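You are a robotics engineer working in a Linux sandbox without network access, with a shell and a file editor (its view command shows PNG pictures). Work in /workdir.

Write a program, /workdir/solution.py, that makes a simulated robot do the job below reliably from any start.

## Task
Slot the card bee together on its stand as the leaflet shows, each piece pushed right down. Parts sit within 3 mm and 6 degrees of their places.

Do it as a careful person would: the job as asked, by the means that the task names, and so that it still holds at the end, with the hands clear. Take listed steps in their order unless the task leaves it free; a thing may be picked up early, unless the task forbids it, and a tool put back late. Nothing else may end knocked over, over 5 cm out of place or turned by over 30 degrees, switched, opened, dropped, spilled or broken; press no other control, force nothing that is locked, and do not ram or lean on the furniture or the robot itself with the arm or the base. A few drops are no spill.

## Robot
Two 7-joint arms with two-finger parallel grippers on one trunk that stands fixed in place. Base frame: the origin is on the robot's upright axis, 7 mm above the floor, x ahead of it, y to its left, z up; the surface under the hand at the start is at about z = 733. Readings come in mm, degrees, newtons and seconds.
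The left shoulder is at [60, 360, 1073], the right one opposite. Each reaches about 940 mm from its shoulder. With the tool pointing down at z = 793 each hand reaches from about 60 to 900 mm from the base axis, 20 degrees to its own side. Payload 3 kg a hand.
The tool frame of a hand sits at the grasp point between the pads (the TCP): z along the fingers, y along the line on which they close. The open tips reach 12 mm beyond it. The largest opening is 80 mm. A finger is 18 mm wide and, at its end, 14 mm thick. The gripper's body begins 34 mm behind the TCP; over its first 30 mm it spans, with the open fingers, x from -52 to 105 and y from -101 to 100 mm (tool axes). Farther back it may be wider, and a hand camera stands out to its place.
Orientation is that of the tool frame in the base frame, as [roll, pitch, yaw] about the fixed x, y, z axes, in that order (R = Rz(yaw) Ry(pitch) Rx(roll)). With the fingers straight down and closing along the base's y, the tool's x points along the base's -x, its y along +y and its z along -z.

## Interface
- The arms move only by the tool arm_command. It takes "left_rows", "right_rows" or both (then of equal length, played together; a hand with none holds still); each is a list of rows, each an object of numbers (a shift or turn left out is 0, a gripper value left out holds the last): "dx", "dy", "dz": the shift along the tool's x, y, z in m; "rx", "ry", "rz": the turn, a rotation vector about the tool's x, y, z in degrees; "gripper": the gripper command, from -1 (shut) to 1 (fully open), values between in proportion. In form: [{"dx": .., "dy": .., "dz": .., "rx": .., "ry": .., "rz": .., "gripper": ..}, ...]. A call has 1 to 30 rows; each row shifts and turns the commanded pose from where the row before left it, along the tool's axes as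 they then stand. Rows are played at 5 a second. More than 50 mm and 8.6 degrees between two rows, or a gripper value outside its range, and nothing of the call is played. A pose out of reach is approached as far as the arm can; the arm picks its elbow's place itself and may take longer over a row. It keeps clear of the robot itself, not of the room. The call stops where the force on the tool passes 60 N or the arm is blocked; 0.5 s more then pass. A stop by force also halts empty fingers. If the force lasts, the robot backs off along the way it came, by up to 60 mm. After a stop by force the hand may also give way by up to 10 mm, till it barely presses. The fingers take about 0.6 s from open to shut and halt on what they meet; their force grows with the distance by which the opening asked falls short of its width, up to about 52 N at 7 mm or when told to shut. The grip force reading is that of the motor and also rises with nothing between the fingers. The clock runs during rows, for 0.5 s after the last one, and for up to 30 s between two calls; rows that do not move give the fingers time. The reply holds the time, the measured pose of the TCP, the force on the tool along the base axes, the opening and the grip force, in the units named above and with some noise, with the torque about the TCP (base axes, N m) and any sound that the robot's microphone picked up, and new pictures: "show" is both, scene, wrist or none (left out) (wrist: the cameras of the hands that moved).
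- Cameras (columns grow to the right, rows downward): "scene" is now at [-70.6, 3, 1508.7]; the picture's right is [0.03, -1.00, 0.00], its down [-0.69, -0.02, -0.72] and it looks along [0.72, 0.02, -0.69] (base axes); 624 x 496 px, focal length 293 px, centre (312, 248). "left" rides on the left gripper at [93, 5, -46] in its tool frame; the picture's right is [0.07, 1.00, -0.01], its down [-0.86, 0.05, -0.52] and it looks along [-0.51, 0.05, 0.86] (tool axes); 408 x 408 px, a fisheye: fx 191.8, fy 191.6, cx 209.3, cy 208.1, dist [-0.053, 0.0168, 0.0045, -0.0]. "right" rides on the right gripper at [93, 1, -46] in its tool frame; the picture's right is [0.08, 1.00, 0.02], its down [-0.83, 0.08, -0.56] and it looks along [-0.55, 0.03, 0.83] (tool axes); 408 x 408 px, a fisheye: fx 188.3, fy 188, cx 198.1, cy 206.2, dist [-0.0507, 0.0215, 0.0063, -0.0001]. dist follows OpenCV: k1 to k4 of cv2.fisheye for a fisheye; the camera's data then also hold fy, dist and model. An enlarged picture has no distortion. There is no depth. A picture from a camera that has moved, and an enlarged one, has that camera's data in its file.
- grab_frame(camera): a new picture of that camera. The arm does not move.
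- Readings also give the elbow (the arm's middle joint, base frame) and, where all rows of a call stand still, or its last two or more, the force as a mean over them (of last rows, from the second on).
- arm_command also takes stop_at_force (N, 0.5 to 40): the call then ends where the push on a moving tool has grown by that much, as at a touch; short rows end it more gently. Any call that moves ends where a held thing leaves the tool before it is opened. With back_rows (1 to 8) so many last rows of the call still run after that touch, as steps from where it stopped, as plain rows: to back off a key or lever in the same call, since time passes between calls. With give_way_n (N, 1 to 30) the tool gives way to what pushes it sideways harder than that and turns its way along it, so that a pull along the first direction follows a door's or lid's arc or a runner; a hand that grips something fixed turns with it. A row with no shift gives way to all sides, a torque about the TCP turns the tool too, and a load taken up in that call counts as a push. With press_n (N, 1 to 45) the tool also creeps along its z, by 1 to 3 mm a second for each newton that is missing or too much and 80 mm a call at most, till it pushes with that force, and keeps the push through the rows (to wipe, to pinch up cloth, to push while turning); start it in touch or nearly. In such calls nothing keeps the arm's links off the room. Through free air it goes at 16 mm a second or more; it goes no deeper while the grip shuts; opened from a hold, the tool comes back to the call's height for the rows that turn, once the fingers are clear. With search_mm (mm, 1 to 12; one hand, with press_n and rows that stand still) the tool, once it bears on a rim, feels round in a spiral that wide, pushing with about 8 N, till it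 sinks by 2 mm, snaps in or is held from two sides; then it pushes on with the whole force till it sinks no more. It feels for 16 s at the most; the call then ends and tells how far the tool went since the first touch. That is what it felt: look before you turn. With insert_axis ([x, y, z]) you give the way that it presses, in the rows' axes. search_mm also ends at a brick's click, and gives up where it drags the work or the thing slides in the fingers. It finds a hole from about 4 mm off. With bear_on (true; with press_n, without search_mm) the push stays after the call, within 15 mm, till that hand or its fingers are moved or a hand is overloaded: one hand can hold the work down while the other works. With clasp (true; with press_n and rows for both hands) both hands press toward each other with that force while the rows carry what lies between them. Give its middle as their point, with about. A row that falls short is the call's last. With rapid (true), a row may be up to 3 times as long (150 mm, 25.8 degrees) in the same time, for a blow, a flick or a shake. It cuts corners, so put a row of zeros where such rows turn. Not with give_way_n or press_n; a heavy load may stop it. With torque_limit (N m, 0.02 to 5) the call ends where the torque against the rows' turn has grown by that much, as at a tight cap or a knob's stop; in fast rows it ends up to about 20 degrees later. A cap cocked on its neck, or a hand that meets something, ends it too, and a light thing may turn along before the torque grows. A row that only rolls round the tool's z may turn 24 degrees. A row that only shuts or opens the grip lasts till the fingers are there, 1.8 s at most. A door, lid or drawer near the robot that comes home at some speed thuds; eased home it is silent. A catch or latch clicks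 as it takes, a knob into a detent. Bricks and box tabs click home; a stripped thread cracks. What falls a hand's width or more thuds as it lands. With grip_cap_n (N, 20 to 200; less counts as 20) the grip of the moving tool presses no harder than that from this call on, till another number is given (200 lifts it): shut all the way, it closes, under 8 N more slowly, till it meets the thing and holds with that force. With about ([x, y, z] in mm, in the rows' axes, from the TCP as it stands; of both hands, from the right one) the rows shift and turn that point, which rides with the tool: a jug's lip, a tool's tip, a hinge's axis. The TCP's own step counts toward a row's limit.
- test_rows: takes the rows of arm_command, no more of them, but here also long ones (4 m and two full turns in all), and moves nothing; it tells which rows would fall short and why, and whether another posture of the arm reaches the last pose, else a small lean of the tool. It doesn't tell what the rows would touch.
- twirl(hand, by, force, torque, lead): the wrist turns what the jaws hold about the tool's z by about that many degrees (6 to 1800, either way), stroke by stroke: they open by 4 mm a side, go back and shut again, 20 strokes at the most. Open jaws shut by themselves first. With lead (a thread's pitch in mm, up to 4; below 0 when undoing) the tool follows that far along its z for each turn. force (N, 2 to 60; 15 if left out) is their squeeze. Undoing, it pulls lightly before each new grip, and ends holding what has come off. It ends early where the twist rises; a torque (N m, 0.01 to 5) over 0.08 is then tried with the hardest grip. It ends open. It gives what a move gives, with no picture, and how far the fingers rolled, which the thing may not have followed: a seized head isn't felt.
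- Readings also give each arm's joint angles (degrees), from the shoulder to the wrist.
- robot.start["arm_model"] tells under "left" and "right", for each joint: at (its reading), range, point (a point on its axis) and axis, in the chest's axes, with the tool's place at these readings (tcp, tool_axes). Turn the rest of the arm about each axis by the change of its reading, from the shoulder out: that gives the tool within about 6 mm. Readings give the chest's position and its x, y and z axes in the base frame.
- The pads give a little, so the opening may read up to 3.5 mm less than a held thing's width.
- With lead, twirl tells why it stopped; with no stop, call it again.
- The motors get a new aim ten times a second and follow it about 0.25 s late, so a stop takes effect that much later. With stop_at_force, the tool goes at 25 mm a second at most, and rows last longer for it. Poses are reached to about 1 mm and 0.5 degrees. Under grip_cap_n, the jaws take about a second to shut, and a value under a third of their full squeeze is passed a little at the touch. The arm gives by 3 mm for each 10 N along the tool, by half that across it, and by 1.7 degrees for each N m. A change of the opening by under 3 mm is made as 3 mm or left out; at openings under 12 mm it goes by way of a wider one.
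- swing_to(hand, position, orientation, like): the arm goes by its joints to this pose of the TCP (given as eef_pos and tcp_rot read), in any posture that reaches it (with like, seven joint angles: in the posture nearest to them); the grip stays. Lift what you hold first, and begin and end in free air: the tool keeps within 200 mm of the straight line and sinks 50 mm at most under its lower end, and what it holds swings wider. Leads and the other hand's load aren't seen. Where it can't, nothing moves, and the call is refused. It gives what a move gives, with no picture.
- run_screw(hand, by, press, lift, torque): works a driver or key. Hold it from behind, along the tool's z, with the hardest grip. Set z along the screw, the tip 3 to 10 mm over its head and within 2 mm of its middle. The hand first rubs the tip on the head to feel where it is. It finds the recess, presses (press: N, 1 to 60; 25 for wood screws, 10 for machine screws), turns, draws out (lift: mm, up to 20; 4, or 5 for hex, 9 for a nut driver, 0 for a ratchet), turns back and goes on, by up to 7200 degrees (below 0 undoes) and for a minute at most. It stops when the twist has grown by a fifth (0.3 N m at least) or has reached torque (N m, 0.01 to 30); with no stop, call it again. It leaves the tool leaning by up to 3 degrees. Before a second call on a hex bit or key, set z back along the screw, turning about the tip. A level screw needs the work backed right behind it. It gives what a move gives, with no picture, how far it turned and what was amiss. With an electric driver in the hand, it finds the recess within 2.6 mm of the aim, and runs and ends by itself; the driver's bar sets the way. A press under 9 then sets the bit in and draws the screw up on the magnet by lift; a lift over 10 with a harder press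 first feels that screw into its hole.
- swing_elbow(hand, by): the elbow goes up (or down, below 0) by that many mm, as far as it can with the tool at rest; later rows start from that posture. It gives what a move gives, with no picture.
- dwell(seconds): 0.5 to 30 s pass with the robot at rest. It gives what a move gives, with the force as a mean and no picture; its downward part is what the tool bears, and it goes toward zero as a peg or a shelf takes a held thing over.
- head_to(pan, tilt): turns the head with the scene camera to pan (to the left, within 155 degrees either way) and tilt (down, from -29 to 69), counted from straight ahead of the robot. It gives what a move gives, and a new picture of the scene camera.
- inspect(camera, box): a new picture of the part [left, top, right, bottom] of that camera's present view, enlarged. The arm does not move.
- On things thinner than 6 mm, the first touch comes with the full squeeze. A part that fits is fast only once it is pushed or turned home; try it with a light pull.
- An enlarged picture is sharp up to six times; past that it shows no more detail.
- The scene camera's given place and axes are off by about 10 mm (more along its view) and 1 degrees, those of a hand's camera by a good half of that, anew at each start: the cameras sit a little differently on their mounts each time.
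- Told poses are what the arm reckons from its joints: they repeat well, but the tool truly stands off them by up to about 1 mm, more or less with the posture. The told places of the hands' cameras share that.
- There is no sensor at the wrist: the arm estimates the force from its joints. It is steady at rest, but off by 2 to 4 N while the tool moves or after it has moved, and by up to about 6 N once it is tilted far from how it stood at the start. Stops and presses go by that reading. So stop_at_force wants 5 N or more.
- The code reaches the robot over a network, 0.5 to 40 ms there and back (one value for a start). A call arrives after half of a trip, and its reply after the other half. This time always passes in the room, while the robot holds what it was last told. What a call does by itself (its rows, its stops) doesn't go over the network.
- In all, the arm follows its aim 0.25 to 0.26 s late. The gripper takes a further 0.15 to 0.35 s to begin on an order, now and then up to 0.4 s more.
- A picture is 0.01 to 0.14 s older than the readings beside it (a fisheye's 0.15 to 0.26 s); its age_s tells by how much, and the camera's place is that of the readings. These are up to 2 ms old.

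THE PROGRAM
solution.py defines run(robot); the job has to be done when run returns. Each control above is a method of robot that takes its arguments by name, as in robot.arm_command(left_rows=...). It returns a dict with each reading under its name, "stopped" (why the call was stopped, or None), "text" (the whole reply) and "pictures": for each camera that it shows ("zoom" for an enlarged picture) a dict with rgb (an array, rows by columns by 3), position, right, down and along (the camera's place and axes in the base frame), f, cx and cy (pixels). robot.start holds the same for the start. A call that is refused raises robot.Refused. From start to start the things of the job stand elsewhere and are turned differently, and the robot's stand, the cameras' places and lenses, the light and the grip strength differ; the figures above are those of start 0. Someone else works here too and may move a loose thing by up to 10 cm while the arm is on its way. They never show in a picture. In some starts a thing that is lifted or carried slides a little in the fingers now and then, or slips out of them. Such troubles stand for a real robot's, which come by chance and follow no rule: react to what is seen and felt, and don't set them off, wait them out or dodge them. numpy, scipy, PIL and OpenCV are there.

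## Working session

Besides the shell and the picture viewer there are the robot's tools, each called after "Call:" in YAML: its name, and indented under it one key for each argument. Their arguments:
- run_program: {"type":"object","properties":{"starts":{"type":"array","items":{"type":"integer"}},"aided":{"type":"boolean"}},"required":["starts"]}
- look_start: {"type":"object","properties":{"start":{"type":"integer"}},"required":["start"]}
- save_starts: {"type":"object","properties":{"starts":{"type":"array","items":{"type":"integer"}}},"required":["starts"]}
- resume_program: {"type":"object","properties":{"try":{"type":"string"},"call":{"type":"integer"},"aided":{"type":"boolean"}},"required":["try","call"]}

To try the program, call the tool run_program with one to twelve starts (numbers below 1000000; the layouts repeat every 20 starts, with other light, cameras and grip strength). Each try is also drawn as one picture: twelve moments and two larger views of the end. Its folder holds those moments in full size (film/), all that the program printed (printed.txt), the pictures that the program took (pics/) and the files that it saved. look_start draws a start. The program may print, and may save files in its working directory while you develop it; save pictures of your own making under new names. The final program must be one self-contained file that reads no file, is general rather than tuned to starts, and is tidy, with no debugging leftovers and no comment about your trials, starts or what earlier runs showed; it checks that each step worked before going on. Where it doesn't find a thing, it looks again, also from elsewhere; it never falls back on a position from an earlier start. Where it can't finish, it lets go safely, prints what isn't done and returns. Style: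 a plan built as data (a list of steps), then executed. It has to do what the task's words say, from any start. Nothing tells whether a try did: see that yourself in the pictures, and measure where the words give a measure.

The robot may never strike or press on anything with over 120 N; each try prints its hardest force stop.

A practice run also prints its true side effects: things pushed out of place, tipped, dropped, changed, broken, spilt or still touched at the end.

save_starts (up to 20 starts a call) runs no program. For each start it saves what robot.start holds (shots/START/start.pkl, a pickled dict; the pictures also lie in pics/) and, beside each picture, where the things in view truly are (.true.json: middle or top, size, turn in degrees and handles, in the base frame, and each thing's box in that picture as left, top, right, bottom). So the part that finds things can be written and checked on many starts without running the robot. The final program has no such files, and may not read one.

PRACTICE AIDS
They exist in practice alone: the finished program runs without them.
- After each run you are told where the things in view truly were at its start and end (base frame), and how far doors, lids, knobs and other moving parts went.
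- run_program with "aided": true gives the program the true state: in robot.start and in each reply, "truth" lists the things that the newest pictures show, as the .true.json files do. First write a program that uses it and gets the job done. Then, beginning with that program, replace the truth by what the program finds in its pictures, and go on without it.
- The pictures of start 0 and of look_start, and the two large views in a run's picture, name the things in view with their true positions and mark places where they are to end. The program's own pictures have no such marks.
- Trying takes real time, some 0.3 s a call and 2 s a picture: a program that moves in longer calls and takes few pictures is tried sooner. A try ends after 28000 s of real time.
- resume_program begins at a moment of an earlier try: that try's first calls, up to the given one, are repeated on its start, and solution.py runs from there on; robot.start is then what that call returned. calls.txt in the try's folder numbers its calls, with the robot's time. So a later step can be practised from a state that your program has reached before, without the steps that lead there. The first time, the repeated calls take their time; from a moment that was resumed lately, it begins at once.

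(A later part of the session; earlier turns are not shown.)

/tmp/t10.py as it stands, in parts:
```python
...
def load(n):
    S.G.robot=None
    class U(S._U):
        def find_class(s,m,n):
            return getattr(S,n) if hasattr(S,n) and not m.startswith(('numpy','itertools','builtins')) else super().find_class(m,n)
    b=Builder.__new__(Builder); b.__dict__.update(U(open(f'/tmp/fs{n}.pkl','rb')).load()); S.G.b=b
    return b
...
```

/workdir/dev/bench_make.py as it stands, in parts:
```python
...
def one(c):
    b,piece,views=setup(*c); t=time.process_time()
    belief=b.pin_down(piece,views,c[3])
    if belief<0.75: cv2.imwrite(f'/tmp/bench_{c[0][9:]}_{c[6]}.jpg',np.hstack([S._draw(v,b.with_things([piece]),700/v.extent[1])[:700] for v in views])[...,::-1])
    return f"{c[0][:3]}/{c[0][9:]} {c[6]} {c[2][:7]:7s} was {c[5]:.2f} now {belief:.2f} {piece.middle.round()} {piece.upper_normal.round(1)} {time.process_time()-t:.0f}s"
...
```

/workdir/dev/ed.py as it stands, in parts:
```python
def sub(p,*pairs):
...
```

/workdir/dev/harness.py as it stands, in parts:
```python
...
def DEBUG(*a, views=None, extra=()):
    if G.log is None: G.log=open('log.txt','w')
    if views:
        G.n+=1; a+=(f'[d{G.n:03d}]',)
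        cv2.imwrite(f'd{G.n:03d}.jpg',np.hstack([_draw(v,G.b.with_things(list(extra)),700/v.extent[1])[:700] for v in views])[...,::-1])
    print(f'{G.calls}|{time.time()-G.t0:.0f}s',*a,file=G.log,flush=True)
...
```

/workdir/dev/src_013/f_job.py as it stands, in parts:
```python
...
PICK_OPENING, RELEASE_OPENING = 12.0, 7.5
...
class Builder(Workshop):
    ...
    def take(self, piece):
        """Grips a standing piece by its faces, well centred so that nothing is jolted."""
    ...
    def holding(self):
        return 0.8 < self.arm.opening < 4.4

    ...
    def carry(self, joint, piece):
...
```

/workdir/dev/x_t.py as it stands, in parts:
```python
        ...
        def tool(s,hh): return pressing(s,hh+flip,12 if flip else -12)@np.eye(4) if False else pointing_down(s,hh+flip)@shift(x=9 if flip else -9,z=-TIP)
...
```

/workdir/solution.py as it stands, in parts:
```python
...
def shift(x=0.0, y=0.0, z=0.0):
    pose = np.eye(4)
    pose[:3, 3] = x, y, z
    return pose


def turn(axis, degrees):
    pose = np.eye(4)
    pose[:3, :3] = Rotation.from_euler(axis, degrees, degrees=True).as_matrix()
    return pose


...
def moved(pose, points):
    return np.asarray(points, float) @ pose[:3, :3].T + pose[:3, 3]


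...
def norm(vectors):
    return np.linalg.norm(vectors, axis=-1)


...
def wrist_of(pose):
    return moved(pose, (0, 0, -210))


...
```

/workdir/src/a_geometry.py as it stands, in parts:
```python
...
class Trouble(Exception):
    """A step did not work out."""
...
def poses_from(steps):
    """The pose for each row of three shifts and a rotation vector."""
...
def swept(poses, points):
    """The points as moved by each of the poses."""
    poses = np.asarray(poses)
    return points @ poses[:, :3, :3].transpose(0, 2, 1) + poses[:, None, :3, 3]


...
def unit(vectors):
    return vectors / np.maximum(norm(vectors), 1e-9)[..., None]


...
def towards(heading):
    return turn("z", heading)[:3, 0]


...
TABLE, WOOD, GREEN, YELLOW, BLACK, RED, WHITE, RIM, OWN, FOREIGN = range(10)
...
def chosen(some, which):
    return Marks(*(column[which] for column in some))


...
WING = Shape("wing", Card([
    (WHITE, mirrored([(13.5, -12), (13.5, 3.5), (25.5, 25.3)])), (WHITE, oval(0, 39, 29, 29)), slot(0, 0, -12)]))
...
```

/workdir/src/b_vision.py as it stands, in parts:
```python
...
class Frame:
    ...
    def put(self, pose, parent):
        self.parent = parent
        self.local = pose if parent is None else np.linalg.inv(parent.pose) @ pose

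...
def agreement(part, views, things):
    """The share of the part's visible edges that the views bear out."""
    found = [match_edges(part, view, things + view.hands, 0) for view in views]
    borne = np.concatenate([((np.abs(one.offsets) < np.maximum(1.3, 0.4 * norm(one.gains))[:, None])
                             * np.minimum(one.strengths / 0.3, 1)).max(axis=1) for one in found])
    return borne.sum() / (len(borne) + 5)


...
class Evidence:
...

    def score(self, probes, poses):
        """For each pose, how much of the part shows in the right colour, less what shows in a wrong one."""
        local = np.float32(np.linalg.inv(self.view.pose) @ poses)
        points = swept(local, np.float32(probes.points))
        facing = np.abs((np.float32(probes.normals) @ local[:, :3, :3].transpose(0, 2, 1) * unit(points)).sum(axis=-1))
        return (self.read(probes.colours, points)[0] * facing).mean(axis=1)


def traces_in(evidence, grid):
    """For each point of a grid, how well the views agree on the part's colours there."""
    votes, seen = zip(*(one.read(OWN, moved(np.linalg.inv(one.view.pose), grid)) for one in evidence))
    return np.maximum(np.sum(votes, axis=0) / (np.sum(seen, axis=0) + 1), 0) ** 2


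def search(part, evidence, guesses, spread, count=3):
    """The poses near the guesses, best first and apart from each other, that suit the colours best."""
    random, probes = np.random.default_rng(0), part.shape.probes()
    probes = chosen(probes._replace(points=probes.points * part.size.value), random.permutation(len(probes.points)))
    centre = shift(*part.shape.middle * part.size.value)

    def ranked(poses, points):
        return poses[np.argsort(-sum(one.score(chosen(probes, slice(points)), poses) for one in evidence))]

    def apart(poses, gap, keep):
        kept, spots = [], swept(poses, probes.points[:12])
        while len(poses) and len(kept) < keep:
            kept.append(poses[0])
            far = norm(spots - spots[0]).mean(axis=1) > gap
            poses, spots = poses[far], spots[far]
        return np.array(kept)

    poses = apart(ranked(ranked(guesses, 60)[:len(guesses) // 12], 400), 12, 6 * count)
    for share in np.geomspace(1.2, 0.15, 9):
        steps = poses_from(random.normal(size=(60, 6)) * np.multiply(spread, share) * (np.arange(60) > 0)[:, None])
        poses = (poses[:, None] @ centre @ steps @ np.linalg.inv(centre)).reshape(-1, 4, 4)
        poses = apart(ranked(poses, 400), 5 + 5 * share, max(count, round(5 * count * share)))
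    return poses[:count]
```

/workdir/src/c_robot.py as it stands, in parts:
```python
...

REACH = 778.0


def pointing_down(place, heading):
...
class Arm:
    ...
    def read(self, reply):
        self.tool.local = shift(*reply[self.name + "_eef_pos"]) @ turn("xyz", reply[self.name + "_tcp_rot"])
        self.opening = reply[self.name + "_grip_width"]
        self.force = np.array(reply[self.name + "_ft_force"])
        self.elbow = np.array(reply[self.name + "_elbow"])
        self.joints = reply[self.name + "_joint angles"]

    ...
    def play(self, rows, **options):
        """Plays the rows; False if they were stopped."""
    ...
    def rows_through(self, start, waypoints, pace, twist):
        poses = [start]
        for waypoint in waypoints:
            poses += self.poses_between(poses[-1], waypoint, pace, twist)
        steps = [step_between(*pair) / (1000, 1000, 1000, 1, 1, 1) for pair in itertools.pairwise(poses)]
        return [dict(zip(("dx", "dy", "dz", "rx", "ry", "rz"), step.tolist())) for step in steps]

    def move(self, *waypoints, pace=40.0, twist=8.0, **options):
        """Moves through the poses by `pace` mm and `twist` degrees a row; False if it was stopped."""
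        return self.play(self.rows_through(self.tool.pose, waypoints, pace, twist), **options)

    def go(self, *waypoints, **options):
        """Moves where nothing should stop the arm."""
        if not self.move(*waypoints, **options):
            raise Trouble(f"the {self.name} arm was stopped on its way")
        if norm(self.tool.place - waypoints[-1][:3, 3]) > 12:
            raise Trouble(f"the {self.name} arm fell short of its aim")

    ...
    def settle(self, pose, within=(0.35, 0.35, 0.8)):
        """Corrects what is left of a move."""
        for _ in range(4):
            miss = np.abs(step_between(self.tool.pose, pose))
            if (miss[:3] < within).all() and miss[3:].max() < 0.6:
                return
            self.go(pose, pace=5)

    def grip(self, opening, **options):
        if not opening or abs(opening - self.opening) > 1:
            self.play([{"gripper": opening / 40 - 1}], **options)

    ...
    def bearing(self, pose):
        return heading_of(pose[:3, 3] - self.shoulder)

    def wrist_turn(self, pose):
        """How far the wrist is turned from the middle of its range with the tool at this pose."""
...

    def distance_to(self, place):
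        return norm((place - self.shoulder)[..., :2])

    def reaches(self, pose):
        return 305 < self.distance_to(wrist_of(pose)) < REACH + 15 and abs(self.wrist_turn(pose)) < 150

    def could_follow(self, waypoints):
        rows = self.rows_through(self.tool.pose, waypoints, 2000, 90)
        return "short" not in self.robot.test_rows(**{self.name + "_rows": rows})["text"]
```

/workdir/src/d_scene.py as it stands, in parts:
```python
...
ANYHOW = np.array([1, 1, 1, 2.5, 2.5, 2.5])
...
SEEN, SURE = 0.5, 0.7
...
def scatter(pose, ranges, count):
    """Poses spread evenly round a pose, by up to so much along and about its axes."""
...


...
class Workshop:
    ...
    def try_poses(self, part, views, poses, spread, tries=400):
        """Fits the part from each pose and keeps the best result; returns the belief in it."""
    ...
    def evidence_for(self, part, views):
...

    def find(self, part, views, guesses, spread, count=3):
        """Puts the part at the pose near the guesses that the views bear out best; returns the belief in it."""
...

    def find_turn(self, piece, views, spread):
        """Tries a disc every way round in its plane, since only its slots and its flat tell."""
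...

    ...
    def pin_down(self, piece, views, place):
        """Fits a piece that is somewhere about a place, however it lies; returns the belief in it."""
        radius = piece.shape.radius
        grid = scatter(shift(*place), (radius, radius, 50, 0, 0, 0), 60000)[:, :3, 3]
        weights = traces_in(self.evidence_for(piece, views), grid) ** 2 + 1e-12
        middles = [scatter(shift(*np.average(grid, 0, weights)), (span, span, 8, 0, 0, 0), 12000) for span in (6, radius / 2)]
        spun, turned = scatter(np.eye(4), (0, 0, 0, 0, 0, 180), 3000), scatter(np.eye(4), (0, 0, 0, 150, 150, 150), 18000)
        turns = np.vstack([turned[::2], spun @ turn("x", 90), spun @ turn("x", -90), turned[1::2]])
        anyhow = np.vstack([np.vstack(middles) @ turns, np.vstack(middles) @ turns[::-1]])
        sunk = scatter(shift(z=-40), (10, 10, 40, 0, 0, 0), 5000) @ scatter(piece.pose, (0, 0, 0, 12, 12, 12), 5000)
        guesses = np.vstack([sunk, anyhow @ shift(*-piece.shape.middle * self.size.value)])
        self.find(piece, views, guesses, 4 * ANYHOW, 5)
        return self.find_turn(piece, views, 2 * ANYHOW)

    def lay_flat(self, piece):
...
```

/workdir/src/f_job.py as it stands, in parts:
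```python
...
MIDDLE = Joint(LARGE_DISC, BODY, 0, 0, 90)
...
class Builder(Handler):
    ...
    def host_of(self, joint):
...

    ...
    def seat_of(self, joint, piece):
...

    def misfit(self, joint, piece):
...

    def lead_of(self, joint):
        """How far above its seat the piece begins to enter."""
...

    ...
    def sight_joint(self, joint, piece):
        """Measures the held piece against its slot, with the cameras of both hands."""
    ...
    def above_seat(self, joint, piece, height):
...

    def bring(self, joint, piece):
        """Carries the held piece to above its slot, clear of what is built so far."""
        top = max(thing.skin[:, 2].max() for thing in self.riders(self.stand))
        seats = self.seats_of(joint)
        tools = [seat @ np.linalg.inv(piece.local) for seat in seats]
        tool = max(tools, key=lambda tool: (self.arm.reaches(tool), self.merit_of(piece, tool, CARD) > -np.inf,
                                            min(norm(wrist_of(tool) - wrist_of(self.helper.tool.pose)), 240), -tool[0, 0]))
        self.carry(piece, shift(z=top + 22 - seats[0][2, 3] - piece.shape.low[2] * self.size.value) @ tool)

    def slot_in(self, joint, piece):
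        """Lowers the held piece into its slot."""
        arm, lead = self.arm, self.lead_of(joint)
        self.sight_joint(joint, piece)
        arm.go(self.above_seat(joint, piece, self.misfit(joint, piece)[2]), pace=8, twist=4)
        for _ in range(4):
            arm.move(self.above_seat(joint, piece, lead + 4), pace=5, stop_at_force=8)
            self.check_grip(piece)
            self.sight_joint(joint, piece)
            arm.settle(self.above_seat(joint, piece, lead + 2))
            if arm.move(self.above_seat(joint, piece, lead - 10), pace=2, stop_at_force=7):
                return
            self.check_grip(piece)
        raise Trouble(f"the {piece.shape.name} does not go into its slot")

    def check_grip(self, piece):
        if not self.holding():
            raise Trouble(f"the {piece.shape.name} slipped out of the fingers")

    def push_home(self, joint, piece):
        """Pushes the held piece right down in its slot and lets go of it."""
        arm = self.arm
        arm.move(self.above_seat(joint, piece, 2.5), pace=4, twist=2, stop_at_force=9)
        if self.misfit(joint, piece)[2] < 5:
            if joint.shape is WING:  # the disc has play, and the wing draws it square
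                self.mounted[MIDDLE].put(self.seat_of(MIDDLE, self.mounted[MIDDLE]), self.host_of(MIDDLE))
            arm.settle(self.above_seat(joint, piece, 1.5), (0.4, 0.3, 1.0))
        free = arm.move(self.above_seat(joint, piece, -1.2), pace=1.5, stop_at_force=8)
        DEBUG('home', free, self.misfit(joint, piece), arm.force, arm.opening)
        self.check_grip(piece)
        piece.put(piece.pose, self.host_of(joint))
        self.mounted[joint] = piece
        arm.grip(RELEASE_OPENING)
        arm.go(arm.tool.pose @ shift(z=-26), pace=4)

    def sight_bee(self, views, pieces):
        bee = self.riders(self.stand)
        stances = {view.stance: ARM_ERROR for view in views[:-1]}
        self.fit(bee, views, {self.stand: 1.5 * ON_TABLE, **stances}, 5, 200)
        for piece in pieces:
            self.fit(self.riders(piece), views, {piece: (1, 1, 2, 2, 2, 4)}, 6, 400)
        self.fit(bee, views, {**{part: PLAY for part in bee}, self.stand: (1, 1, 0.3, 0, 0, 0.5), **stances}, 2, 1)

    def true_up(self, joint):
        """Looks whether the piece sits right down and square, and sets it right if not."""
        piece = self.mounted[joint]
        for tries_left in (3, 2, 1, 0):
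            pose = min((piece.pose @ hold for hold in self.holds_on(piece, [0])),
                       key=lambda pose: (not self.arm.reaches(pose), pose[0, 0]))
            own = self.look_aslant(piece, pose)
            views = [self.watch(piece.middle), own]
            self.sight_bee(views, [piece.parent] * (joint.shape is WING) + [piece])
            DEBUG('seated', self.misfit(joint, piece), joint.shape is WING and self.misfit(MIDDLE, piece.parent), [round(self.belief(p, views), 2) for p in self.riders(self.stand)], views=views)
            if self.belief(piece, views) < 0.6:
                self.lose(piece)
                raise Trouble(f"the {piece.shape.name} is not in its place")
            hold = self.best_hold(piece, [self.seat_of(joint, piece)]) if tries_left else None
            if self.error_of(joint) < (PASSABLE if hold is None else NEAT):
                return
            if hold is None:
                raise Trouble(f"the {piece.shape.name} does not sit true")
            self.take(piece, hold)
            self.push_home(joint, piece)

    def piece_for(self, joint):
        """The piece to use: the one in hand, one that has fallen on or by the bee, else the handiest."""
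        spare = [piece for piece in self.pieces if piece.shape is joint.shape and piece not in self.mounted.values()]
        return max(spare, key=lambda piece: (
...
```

View /tmp/m.jpg

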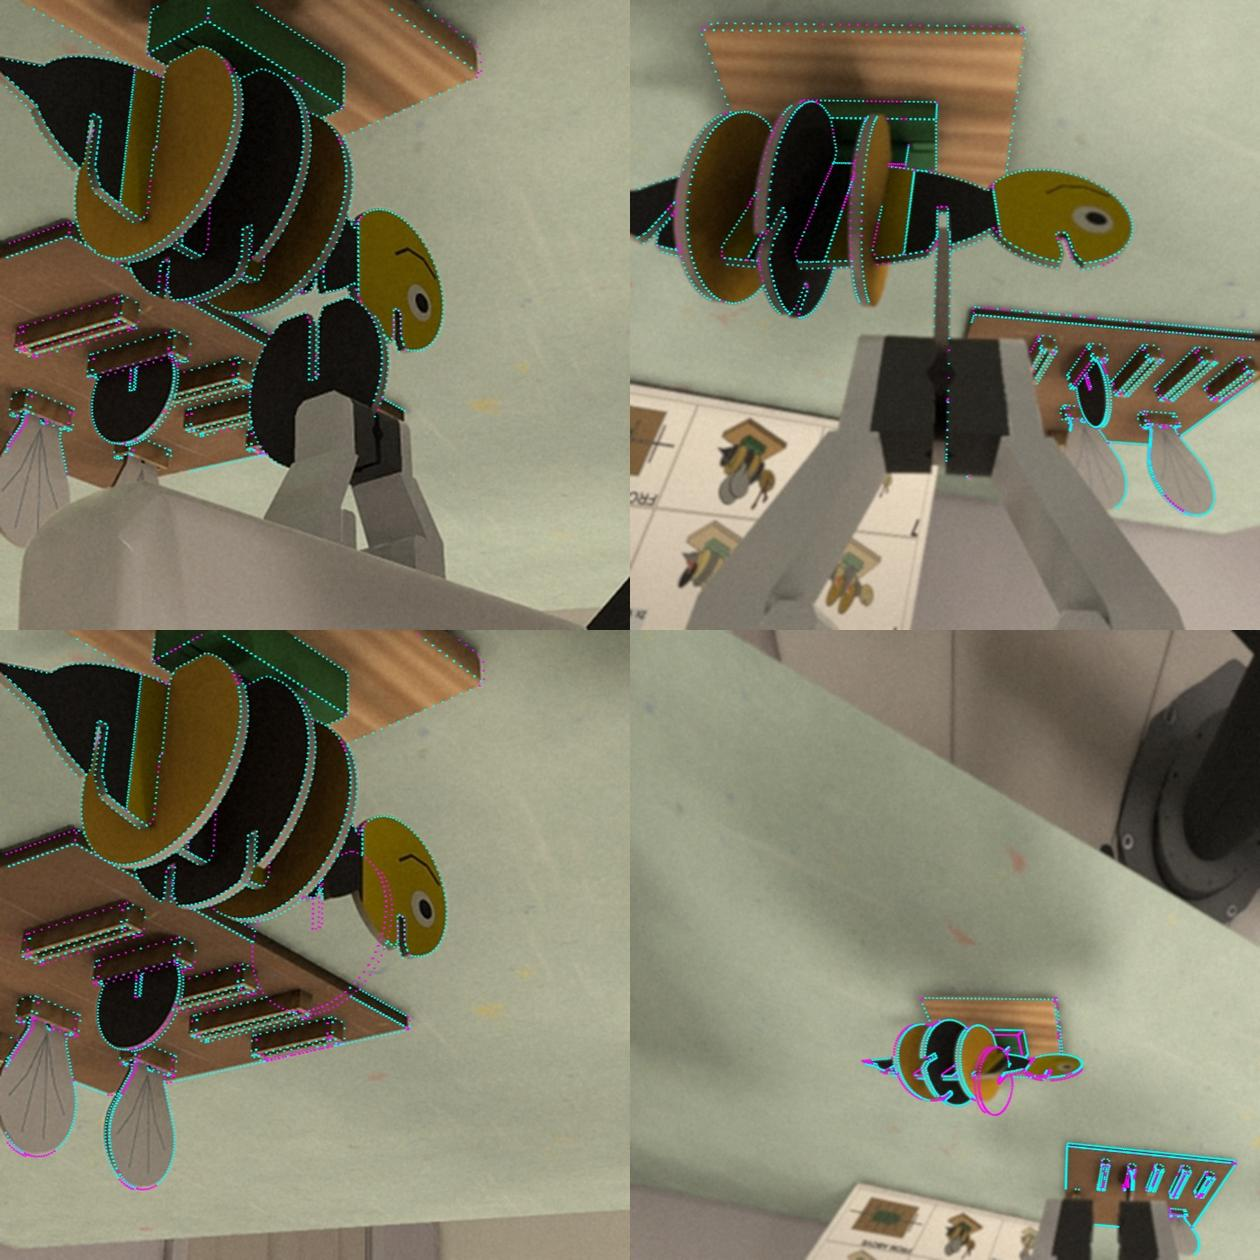

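View /workdir/runs/030_start215/d051.jpg

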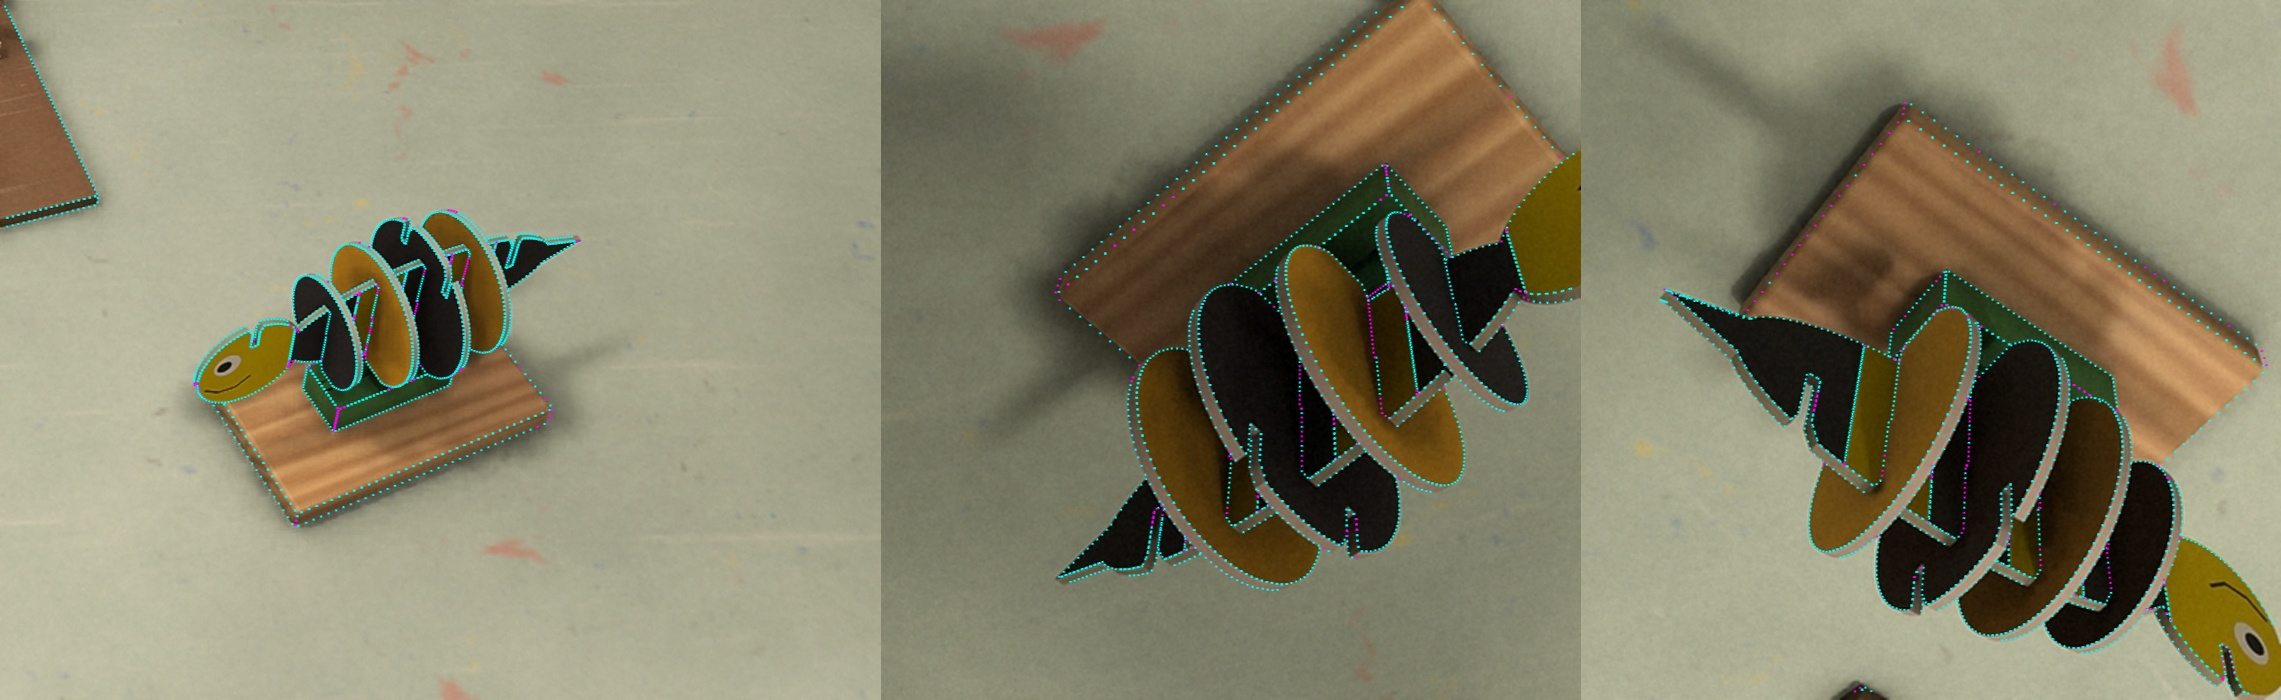

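View /workdir/runs/030_start212/d020.jpg

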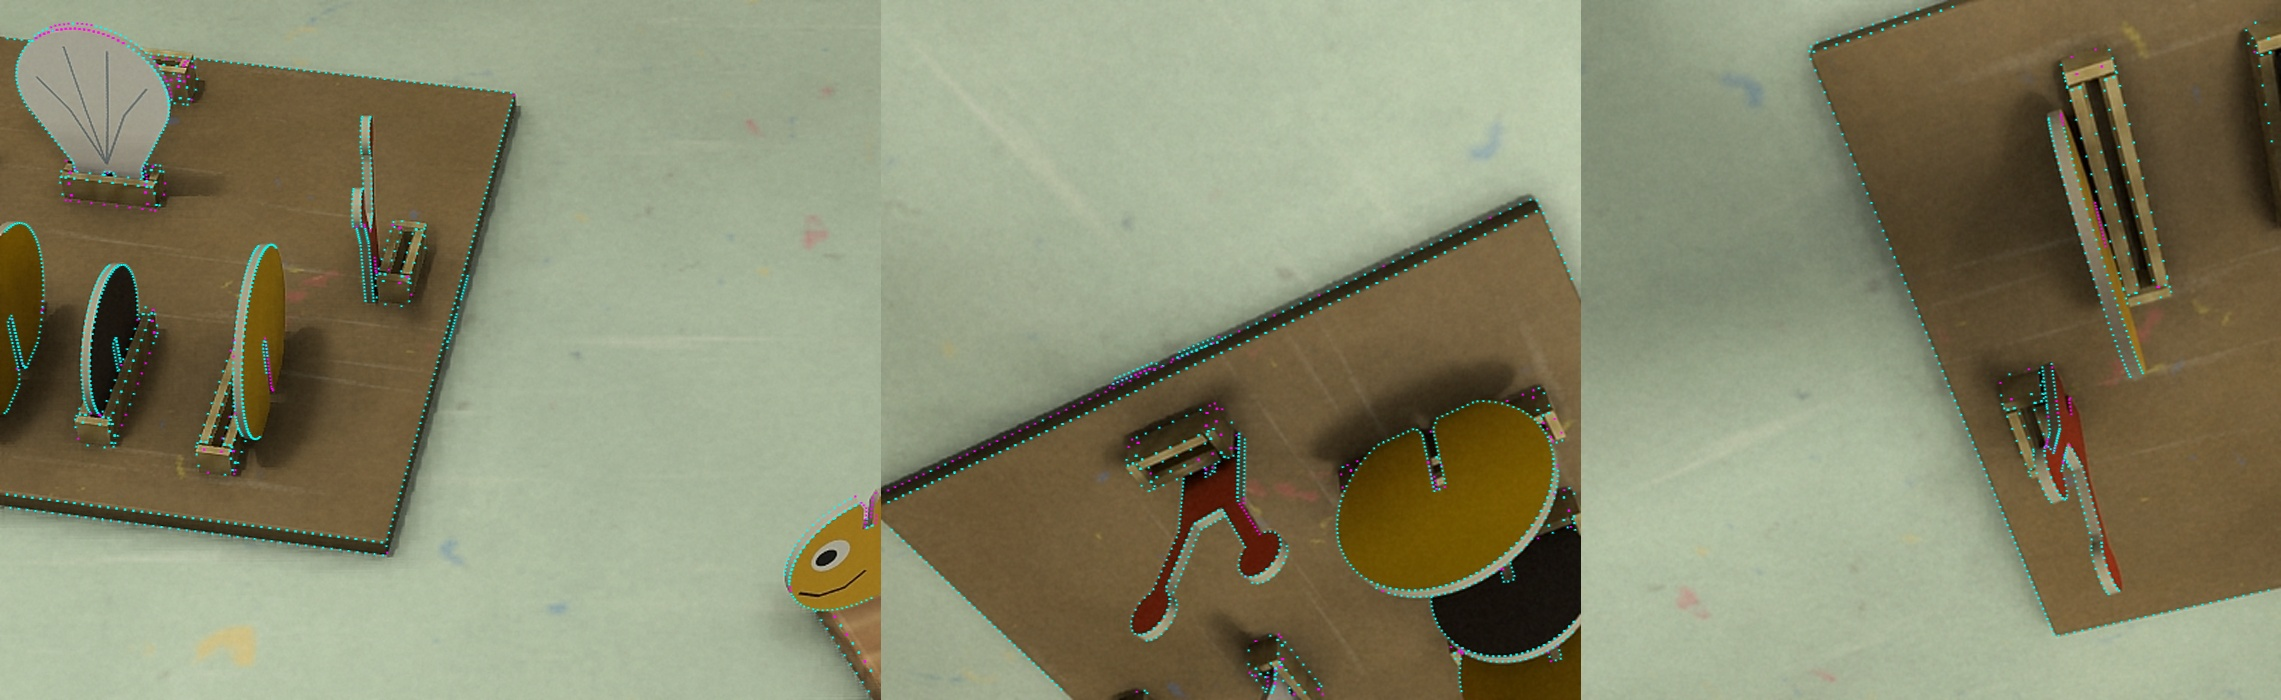

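```bash
cd /workdir && grep -E "short by|TROUBLE|=====|refind stand|route" runs/030_start209/log.txt | sed 's/left joints allow a turn about the tool.s z of//; s/  */ /g' | cut -c1-420 | sed -n 8,40p
```

```text
139|212s ===== front yellow disc 
151|224s route [[582.0, 105.0, 87.0], [493.0, 119.0, 87.0], [465.0, -78.0, 87.0], [551.0, -92.0, 87.0], [422.0, -227.0, 189.0]]
153|227s TROUBLE the left arm was stopped on its way
153|227s ===== front yellow disc (recover)
173|247s refind stand [ 440.4 -229.3 748.5] [0.89, 0.9, 0.92] [d012]
196|279s ===== front yellow disc 
209|295s route [[581.0, 105.0, 87.0], [492.0, 120.0, 87.0], [465.0, -78.0, 87.0], [548.0, -92.0, 87.0], [422.0, -226.0, 189.0]]
231|332s ===== rear yellow disc 
242|343s route [[605.0, 13.0, 87.0], [588.0, -96.0, 87.0], [550.0, -180.0, 172.0], [473.0, -254.0, 188.0]]
270|383s ===== front small disc 
280|393s route [[626.0, 197.0, 76.0], [639.0, 265.0, 76.0], [570.0, 279.0, 76.0], [494.0, 107.0, 76.0], [441.0, -190.0, 178.0]]
306|436s ===== rear small disc 
316|445s route [[583.0, 45.0, 77.0], [483.0, 40.0, 77.0], [483.0, -67.0, 77.0], [550.0, -179.0, 162.0], [452.0, -290.0, 179.0]]
353|502s ! arm_command {} left hand out of reach, approached as far as the arm can: row 6 (row 6: the arm is stretched; short by 5.0 mm and 8.0 degrees) : [160.0, -170.0] [439.6, -290.3, 882.3] [-0.3, 0.3, -1.0] 7.8 [-179.9, -24.7, 62.6] [67.2, 77.3, -9.6, 20.6, -10.3, 97.3, -53.4]
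353|502s TROUBLE the left arm fell short of its aim
353|502s ===== rear small disc (recover)
357|506s ! arm_command {} left hand out of reach, approached as far as the arm can: row 3 (row 3: the arm is stretched; short by 7.0 mm and 0.0 degrees) : [160.0, -180.0] [436.5, -292.1, 893.3] [-1.0, 0.6, -0.8] 7.8 [-179.9, -24.7, 62.6] [70.7, 71.3, -17.1, 31.2, -3.7, 93.2, -54.2]
358|506s ! arm_command {} left hand out of reach, approached as far as the arm can: row 2 (row 2: the arm is stretched; short by 20.0 mm and 0.0 degrees) : [150.0, -180.0] [435.7, -291.3, 933.9] [-0.1, 0.7, -1.6] 7.8 [179.6, -24.6, 62.8] [70.9, 69.4, -18.2, 29.0, -3.2, 96.9, -55.2]
358|506s TROUBLE the left arm did not get to its aim
358|506s ===== rear small disc (recover)
360|507s ! arm_command {} left hand out of reach, approached as far as the arm can: row 2 (row 2: the arm is stretched; short by 7.0 mm and 0.0 degrees) : [150.0, -180.0] [434.4, -291.6, 937.5] [0.2, 1.4, -1.1] 7.8 [179.6, -24.7, 62.8] [70.7, 70.0, -18.1, 27.1, -3.3, 98.1, -55.2]
361|508s ! arm_command {} left hand out of reach, approached as far as the arm can: row 1 (row 1: the arm is stretched; short by 10.0 mm and 0.0 degrees) : [150.0, -180.0] [433.4, -290.8, 949.8] [-0.1, 0.3, 0.6] 7.8 [179.6, -24.6, 62.8] [70.7, 69.2, -18.1, 26.9, -3.4, 99.1, -55.5]
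361|508s TROUBLE the left arm did not get to its aim
361|508s ===== rear small disc (recover)
363|509s ! arm_command {} left hand out of reach, approached as far as the arm can: row 1 (row 1: the arm is stretched; short by 23.0 mm and 0.0 degrees) : [150.0, -180.0] [432.5, -289.4, 960.9] [0.1, -0.2, -0.9] 7.8 [179.6, -24.6, 62.8] [70.5, 69.2, -18.1, 25.2, -3.5, 100.7, -55.8]
363|509s TROUBLE the left arm did not get to its aim
363|509s ===== rear small disc (recover)
380|527s refind stand [ 439.6 -226.7 748.6] [0.89, 0.9, 0.94, 0.94, 0.94, 0.89, 0.96] [d033]
390|538s ===== rear small disc 
399|549s ===== feelers onto the head 
410|560s route [[633.0, -34.0, 84.0], [622.0, -103.0, 84.0], [552.0, -92.0, 84.0], [393.0, -169.0, 186.0]]
462|635s ===== check what the wings will cover 
469|643s ===== far wing 
```

```bash
cd /workdir && python3 - <<'E'
import sys,pickle; sys.path.insert(0,'.')
from solution import *
st=pickle.load(open('runs/030_start209/start.pkl','rb'))
m=st['arm_model']['left']
for k,v in m.items():
    if isinstance(v,list) and isinstance(v[0],dict):
        for j in v: print(j)
    else: print(k,v)
sh=np.array([60,360,1073.])
for p,r in (([439.6,-290.3,882.3],[-179.9,-24.7,62.6]),([436.5,-292.1,893.3],[-179.9,-24.7,62.6]),([435.7,-291.3,933.9],[179.6,-24.6,62.8]),([432.5,-289.4,960.9],[179.6,-24.6,62.8]),([439.6,-290.3,850],[-179.9,-24.7,62.6])):
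    pose=shift(*p)@turn('xyz',r); way=moved(np.linalg.inv(pose),sh)+(0,0,210)
    print(np.hypot(norm(way[:2])-88,way[2]), norm((wrist_of(pose)-sh)[:2]))
E
grep -h "stretched" runs/0[12]*/log.txt | sed 's/.*stretched; //' | cut -c1-260 | head
```

```text
at [7.06, 3.18, 5.01, 118.97, -0.33, 57.87, 12.24]
range [[-164.0, 164.0], [-99.0, 99.0], [-164.0, 164.0], [6.0, 174.0], [-164.0, 164.0], [-33.0, 179.0], [-209.0, 119.0]]
point [[60.0, 360.0, 0.0], [60.0, 360.0, 0.0], [77.4, 357.8, 315.5], [157.9, 340.6, 311.0], [518.7, 262.9, 176.5], [518.7, 262.9, 176.5], [604.7, 244.2, 69.5]]
axis [[0.0, 0.0, -1.0], [0.1228, 0.9924, 0.0], [-0.055, 0.0068, -0.9985], [0.209, 0.9779, -0.0048], [-0.8275, 0.1795, 0.532], [0.2119, 0.9773, 0.0], [0.0002, -0.0001, 1.0]]
slides [False, False, False, False, False, False, False]
tcp [604.7, 244.2, -30.5]
tool_axes [[-1.0, -0.0001, 0.0002], [-0.0001, 1.0, 0.0001], [-0.0002, 0.0001, -1.0]]
718.9276632956917 803.6296699615825
719.7058575195656 803.9592592630732
720.0078621966792 801.4898347379597
720.1979050498899 798.4306849132397
718.687144514628 803.6296699615825
short by 43.0 mm and 26.0 degrees; another posture of the arm reaches the last pose)
short by 29.0 mm and 17.0 degrees; another posture of the arm reaches the last pose)
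short by 9.0 mm and 5.0 degrees; another posture of the arm reaches the last pose)
short by 51.0 mm and 31.0 degrees; another posture of the arm reaches the last pose)
short by 33.0 mm and 20.0 degrees; another posture of the arm reaches the last pose)
short by 9.0 mm and 6.0 degrees; another posture of the arm reaches the last pose)
short by 3.0 mm and 2.0 degrees; another posture of the arm reaches the last pose)
short by 21.0 mm and 14.0 degrees; another posture of the arm reaches the last pose)
short by 23.0 mm and 15.0 degrees; another posture of the arm reaches the last pose)
```

```bash
cd /workdir && awk -F'|' '$1>=306 && $1<=352' runs/030_start209/log.txt | sed 's/  */ /g' | cut -c1-240
```

```text
306|436s seated [-0.2 0.3 -0. 0.2 0.2 -0.2] False [0.82, 0.85, 0.86, 0.93, 0.93, 0.9] [d027]
306|436s ===== rear small disc 
314|443s take small black disc [-1.6 -0.4 -0. 0. 0.1 -0.1] [ 0.2 -0. -0.2 -0.2 0. 0.1] [ 0.2 -0. -0.3] [0.88, 0.94] 1 [d028]
316|445s route [[583.0, 45.0, 77.0], [483.0, 40.0, 77.0], [483.0, -67.0, 77.0], [550.0, -179.0, 162.0], [452.0, -290.0, 179.0]]
321|459s sight [-0.1 0.2 0.3 0. 0. 0.1] [-0.1 -0.1 0.7 0. 0.5 0. ] [ 0. -0.1 0.2 0.1 0.3 0.1] [-0.4 -0.6 1. ] [0.88, 0.88, 0.96, 0.89] [d029]
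326|465s sight [-0.1 -0.4 0.1 0. 0. 0. ] [ 0.1 0.1 -1.2 0. 0.3 0. ] [-0. -0.1 0.1 0. 0.1 0. ] [-0.3 -0.4 -0. ] [0.86, 0.9, 0.94, 0.87] [d030]
330|475s home True [ 0.5 -0.7 -1.3 0. -0.1 -0.1] [0. 0.2 0. ] 1.8
336|480s seated [-0.1 -0.2 -0. -0.3 1.2 7. ] False [0.81, 0.86, 0.92, 0.94, 0.91, 0.93, 0.9] [d031]
344|488s take small black disc [ 0.3 0.6 -0. -0.2 0.1 0.1] [-0.1 -0.1 -0.1 0. 0. -0.1] [-0.1 -0.2 -0. ] [0.93, 0.92] 24 [d032]
350|498s home True [ 0.7 -0.2 -0.3 0.1 0.1 0.2] [-0.9 -0.8 0.5] 1.8
```

```bash
cd /workdir && python3 - <<'E'
import sys; sys.path.insert(0,'dev')
from ed import sub
sub('c_robot.py','REACH = 778.0\n','''REACH = 778.0
FULL_STRETCH = 716.0
''','''        return self.play(self.rows_through(self.tool.pose, waypoints, pace, twist), **options)
''','''        return self.play(self.rows_through(self.tool.pose, map(self.within_reach, waypoints), pace, twist), **options)
''',('    def reaches(self, pose):','    def could_follow'),'''    def stretch(self, pose):
        """How far the wrist joint is from the shoulder with the tool at this pose."""
        way = (wrist_of(pose) - self.shoulder) @ pose[:3, :3]
        return np.hypot(norm(way[:2]) - 88, way[2])

    def within_reach(self, pose):
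        """The pose, drawn towards the shoulder if the arm is too short for it."""
        return shift(*min(0, FULL_STRETCH - self.stretch(pose)) * towards(self.bearing(pose))) @ pose

    def reaches(self, pose):
        return (self.stretch(pose) < FULL_STRETCH - 6 and self.distance_to(wrist_of(pose)) > 305
                and abs(self.wrist_turn(pose)) < 150)

''')
sub('b_vision.py','''    """The share of the part's visible edges that the views bear out."""''','''    """The share of the part's visible edges that the views bear out; less where hardly any are visible."""''',
'    return borne.sum() / (len(borne) + 5)','    return borne.sum() / max(len(borne) + 5, 50 * (len(views) - 1))',
('    def score(self, probes, poses):','def traces_in'),'''    def score(self, probes, poses, strictness):
        """For each pose, how much of the part shows in the right colour, less what shows in a wrong one."""
        local = np.float32(np.linalg.inv(self.view.pose) @ poses)
        points = swept(local, np.float32(probes.points))
        facing = np.abs((np.float32(probes.normals) @ local[:, :3, :3].transpose(0, 2, 1) * unit(points)).sum(axis=-1))
        votes = self.read(probes.colours, points)[0]
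        return (np.minimum(votes, strictness * votes) * facing).mean(axis=1)


''',('def search(part',None),'''def probes_of(part):
    probes = part.shape.probes()
    order = np.random.default_rng(0).permutation(len(probes.points))
    return chosen(probes._replace(points=probes.points * part.size.value), order)


def ranked(poses, probes, evidence, strictness=1):
    """The poses, those first that suit the colours best; of very many, only the better ones."""
    for count, keep in ((60, len(poses) // 12), (400, len(poses)))[len(poses) < 2500:]:
        scores = sum(one.score(chosen(probes, slice(count)), poses, strictness) for one in evidence)
        poses = poses[np.argsort(-scores)[:keep]]
    return poses


def apart(poses, traits, gap, keep):
    """The first few poses whose traits, a set of points for each, lie at least `gap` apart."""
    kept = []
    while len(poses) and len(kept) < keep:
        kept.append(poses[0])
        far = norm(traits - traits[0]).mean(axis=1) > gap
        poses, traits = poses[far], traits[far]
    return np.array(kept)


def search(part, evidence, guesses, spread, count=3):
    """The poses near the guesses, best first and apart from each other, that suit the colours best."""
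    random, probes, centre = np.random.default_rng(0), probes_of(part), shift(*part.shape.middle * part.size.value)

    def best(poses, gap, keep):
        poses = ranked(poses, probes, evidence)
        return apart(poses, swept(poses, probes.points[:12]), gap, keep)

    poses = best(guesses, 12, 6 * count)
    for share in np.geomspace(1.2, 0.15, 9):
        steps = poses_from(random.normal(size=(60, 6)) * np.multiply(spread, share) * (np.arange(60) > 0)[:, None])
        poses = (poses[:, None] @ centre @ steps @ np.linalg.inv(centre)).reshape(-1, 4, 4)
        poses = best(poses, 5 + 5 * share, max(count, round(5 * count * share)))
    return poses[:count]


def shortlist(card, evidence, guesses, count):
    """Guesses in different planes at which a card lies wholly within its colours, which may go on beyond it."""
    probes = probes_of(card)
    poses = ranked(guesses, chosen(probes, probes.colours != FOREIGN), evidence, 7)
    planes = 30 * poses[:, :3, 1, None] * poses[:, None, :3, 1]
    return apart(poses, np.hstack([swept(poses, [card.shape.middle]), planes]), 4.5, count)
''')
sub('d_scene.py','''        self.find(piece, views, guesses, 4 * ANYHOW, 5)
        return self.find_turn(piece, views, 2 * ANYHOW)
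''','''        if self.find(piece, views, guesses, 4 * ANYHOW, 5) < SURE:
            self.try_poses(piece, views, [piece.pose, *shortlist(piece, evidence, guesses, 30)], 6 * ANYHOW, 200)
        return self.find_turn(piece, views, 2 * ANYHOW)
''','''        radius = piece.shape.radius
        grid = scatter(shift(*place), (radius, radius, 50, 0, 0, 0), 60000)[:, :3, 3]
        weights = traces_in(self.evidence_for(piece, views), grid) ** 2 + 1e-12
''','''        radius, evidence = piece.shape.radius, self.evidence_for(piece, views)
        grid = scatter(shift(*place), (radius, radius, 50, 0, 0, 0), 60000)[:, :3, 3]
        weights = traces_in(evidence, grid) ** 2 + 1e-12
''')
sub('f_job.py',('    def slot_in(self','    def sight_bee'),'''    def slot_in(self, joint, piece):
        """Lowers the held piece into its slot; where it catches, it is drawn out and measured anew."""
        arm, lead = self.arm, self.lead_of(joint)
        for _ in range(5):
            arm.move(self.above_seat(joint, piece, lead + 4), pace=5, stop_at_force=8)
            self.check_grip(piece)
            self.sight_joint(joint, piece)
            arm.settle(self.above_seat(joint, piece, lead + 2))
            if arm.move(self.above_seat(joint, piece, lead - 10), pace=2, stop_at_force=7) and self.sink(joint, piece):
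                return
        raise Trouble(f"the {piece.shape.name} does not go into its slot")

    def sink(self, joint, piece):
        """Slides the held piece down its slot till it is nearly home; False if it catches on the way."""
        self.arm.move(self.above_seat(joint, piece, 2.5), pace=4, twist=2, stop_at_force=9)
        self.check_grip(piece)
        DEBUG('sink', self.misfit(joint, piece))
        return self.misfit(joint, piece)[2] < 6

    def check_grip(self, piece):
        if not self.holding():
            raise Trouble(f"the {piece.shape.name} slipped out of the fingers")

    def push_home(self, joint, piece):
        """Pushes the held piece right down in its slot and lets go of it."""
        arm = self.arm
        if joint.shape is WING:  # the disc has play, and the wing draws it square
            self.mounted[MIDDLE].put(self.seat_of(MIDDLE, self.mounted[MIDDLE]), self.host_of(MIDDLE))
        arm.settle(self.above_seat(joint, piece, 1.5), (0.4, 0.3, 1.0))
        free = arm.move(self.above_seat(joint, piece, -1.2), pace=1.5, stop_at_force=8)
        DEBUG('home', free, self.misfit(joint, piece), arm.force, arm.opening)
        self.check_grip(piece)
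        piece.put(piece.pose, self.host_of(joint))
        self.mounted[joint] = piece
        arm.grip(RELEASE_OPENING)
        arm.go(arm.tool.pose @ shift(z=-26), pace=4)

''','''        self.carry(piece, shift(z=top + 22 - seats[0][2, 3] - piece.shape.low[2] * self.size.value) @ tool)
''','''        self.carry(piece, shift(z=top + 22 - seats[0][2, 3] - piece.shape.low[2] * self.size.value) @ tool)
        self.sight_joint(joint, piece)
        self.arm.go(self.above_seat(joint, piece, self.misfit(joint, piece)[2]), pace=8, twist=4)
''','''            self.take(piece, hold)
            self.push_home(joint, piece)
''','''            self.take(piece, hold)
            del self.mounted[joint]
            if not self.sink(joint, piece):
                self.slot_in(joint, piece)
            self.push_home(joint, piece)
''')
E
sh dev/mk.sh; export OMP_NUM_THREADS=1; timeout 570 python3 dev/bench_make.py 030_start212:10,11,13,19,20,28 030_start215:32,51,57 030_start209 021_start108 021_start110 2>&1 | tail -50
```

```text
030/212 d010 large b was 0.37 now 0.98 [648. 295. 786.] [0.2 1.  0. ] 9s
030/212 d011 large b was 0.44 now 0.95 [648. 295. 786.] [0.2 1.  0. ] 8s
030/212 d013 small b was 0.38 now 0.48 [639. 295. 796.] [-0.3 -0.9  0. ] 7s
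030/212 d019 large b was 0.36 now 0.94 [648. 295. 786.] [0.2 1.  0. ] 9s
030/212 d020 large b was 0.76 now 0.16 [668. 107. 734.] [0.  0.2 1. ] 8s
030/212 d028 large b was 0.38 now 0.97 [648. 295. 786.] [0.2 1.  0. ] 9s
030/215 d032 small b was 0.95 now 0.94 [632.  55. 772.] [-0.3  1.   0. ] 4s
030/215 d051 small b was 0.84 now 0.38 [ 534. -239.  779.] [0.4 0.5 0.7] 6s
030/215 d057 small b was 0.75 now 0.25 [ 554. -238.  762.] [0.6 0.4 0.7] 6s
030/209 d014 yellow  was 0.91 now 0.91 [596. 103. 787.] [-0.1 -1.   0. ] 5s
021/108 d007 body    was 0.79 now 0.79 [ 522. -171.  738.] [ 0. -0.  1.] 5s
021/108 d012 body    was 0.80 now 0.80 [447. -32. 738.] [ 0. -0.  1.] 5s
021/108 d017 body    was 0.81 now 0.81 [447.  81. 738.] [ 0. -0.  1.] 5s
021/108 d022 body    was 0.82 now 0.82 [443. 153. 738.] [ 0. -0.  1.] 5s
021/108 d027 body    was 0.81 now 0.81 [441. 212. 738.] [0. 0. 1.] 5s
021/108 d032 body    was 0.82 now 0.82 [443. 285. 738.] [ 0. -0.  1.] 6s
021/108 d037 body    was 0.80 now 0.80 [443. 336. 738.] [ 0. -0.  1.] 6s
021/110 d009 body    was 0.85 now 0.85 [ 595. -104.  753.] [0.3 0.2 0.9] 5s
021/110 d013 body    was 0.81 now 0.41 [629. -83. 747.] [0.2 0.1 1. ] 11s
021/110 d016 body    was 0.82 now 0.36 [660. -71. 743.] [0.2 0.1 1. ] 10s
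021/110 d019 body    was 0.81 now 0.80 [686. -61. 745.] [0.2 0.1 1. ] 5s
021/110 d022 body    was 0.80 now 0.80 [686. -61. 744.] [0.2 0.1 1. ] 5s
021/110 d026 body    was 0.79 now 0.79 [686. -61. 745.] [0.2 0.1 1. ] 5s
021/110 d030 body    was 0.81 now 0.45 [710. -55. 744.] [0.2 0.1 1. ] 9s
021/110 d033 body    was 0.83 now 0.83 [728. -51. 743.] [0.2 0.  1. ] 5s
021/110 d036 body    was 0.83 now 0.83 [741. -46. 743.] [0.2 0.  1. ] 5s
021/110 d039 body    was 0.80 now 0.80 [764. -40. 734.] [0. 0. 1.] 5s
021/110 d043 body    was 0.80 now 0.80 [534. 156. 734.] [ 0. -0.  1.] 5s
021/110 d048 body    was 0.79 now 0.79 [483. 391. 734.] [0. 0. 1.] 5s
021/110 d059 body    was 0.65 now 0.68 [358. 607. 735.] [ 0. -0.  1.] 9s
021/110 d069 body    was 0.71 now 0.75 [357. 608. 735.] [ 0. -0.  1.] 5s
```

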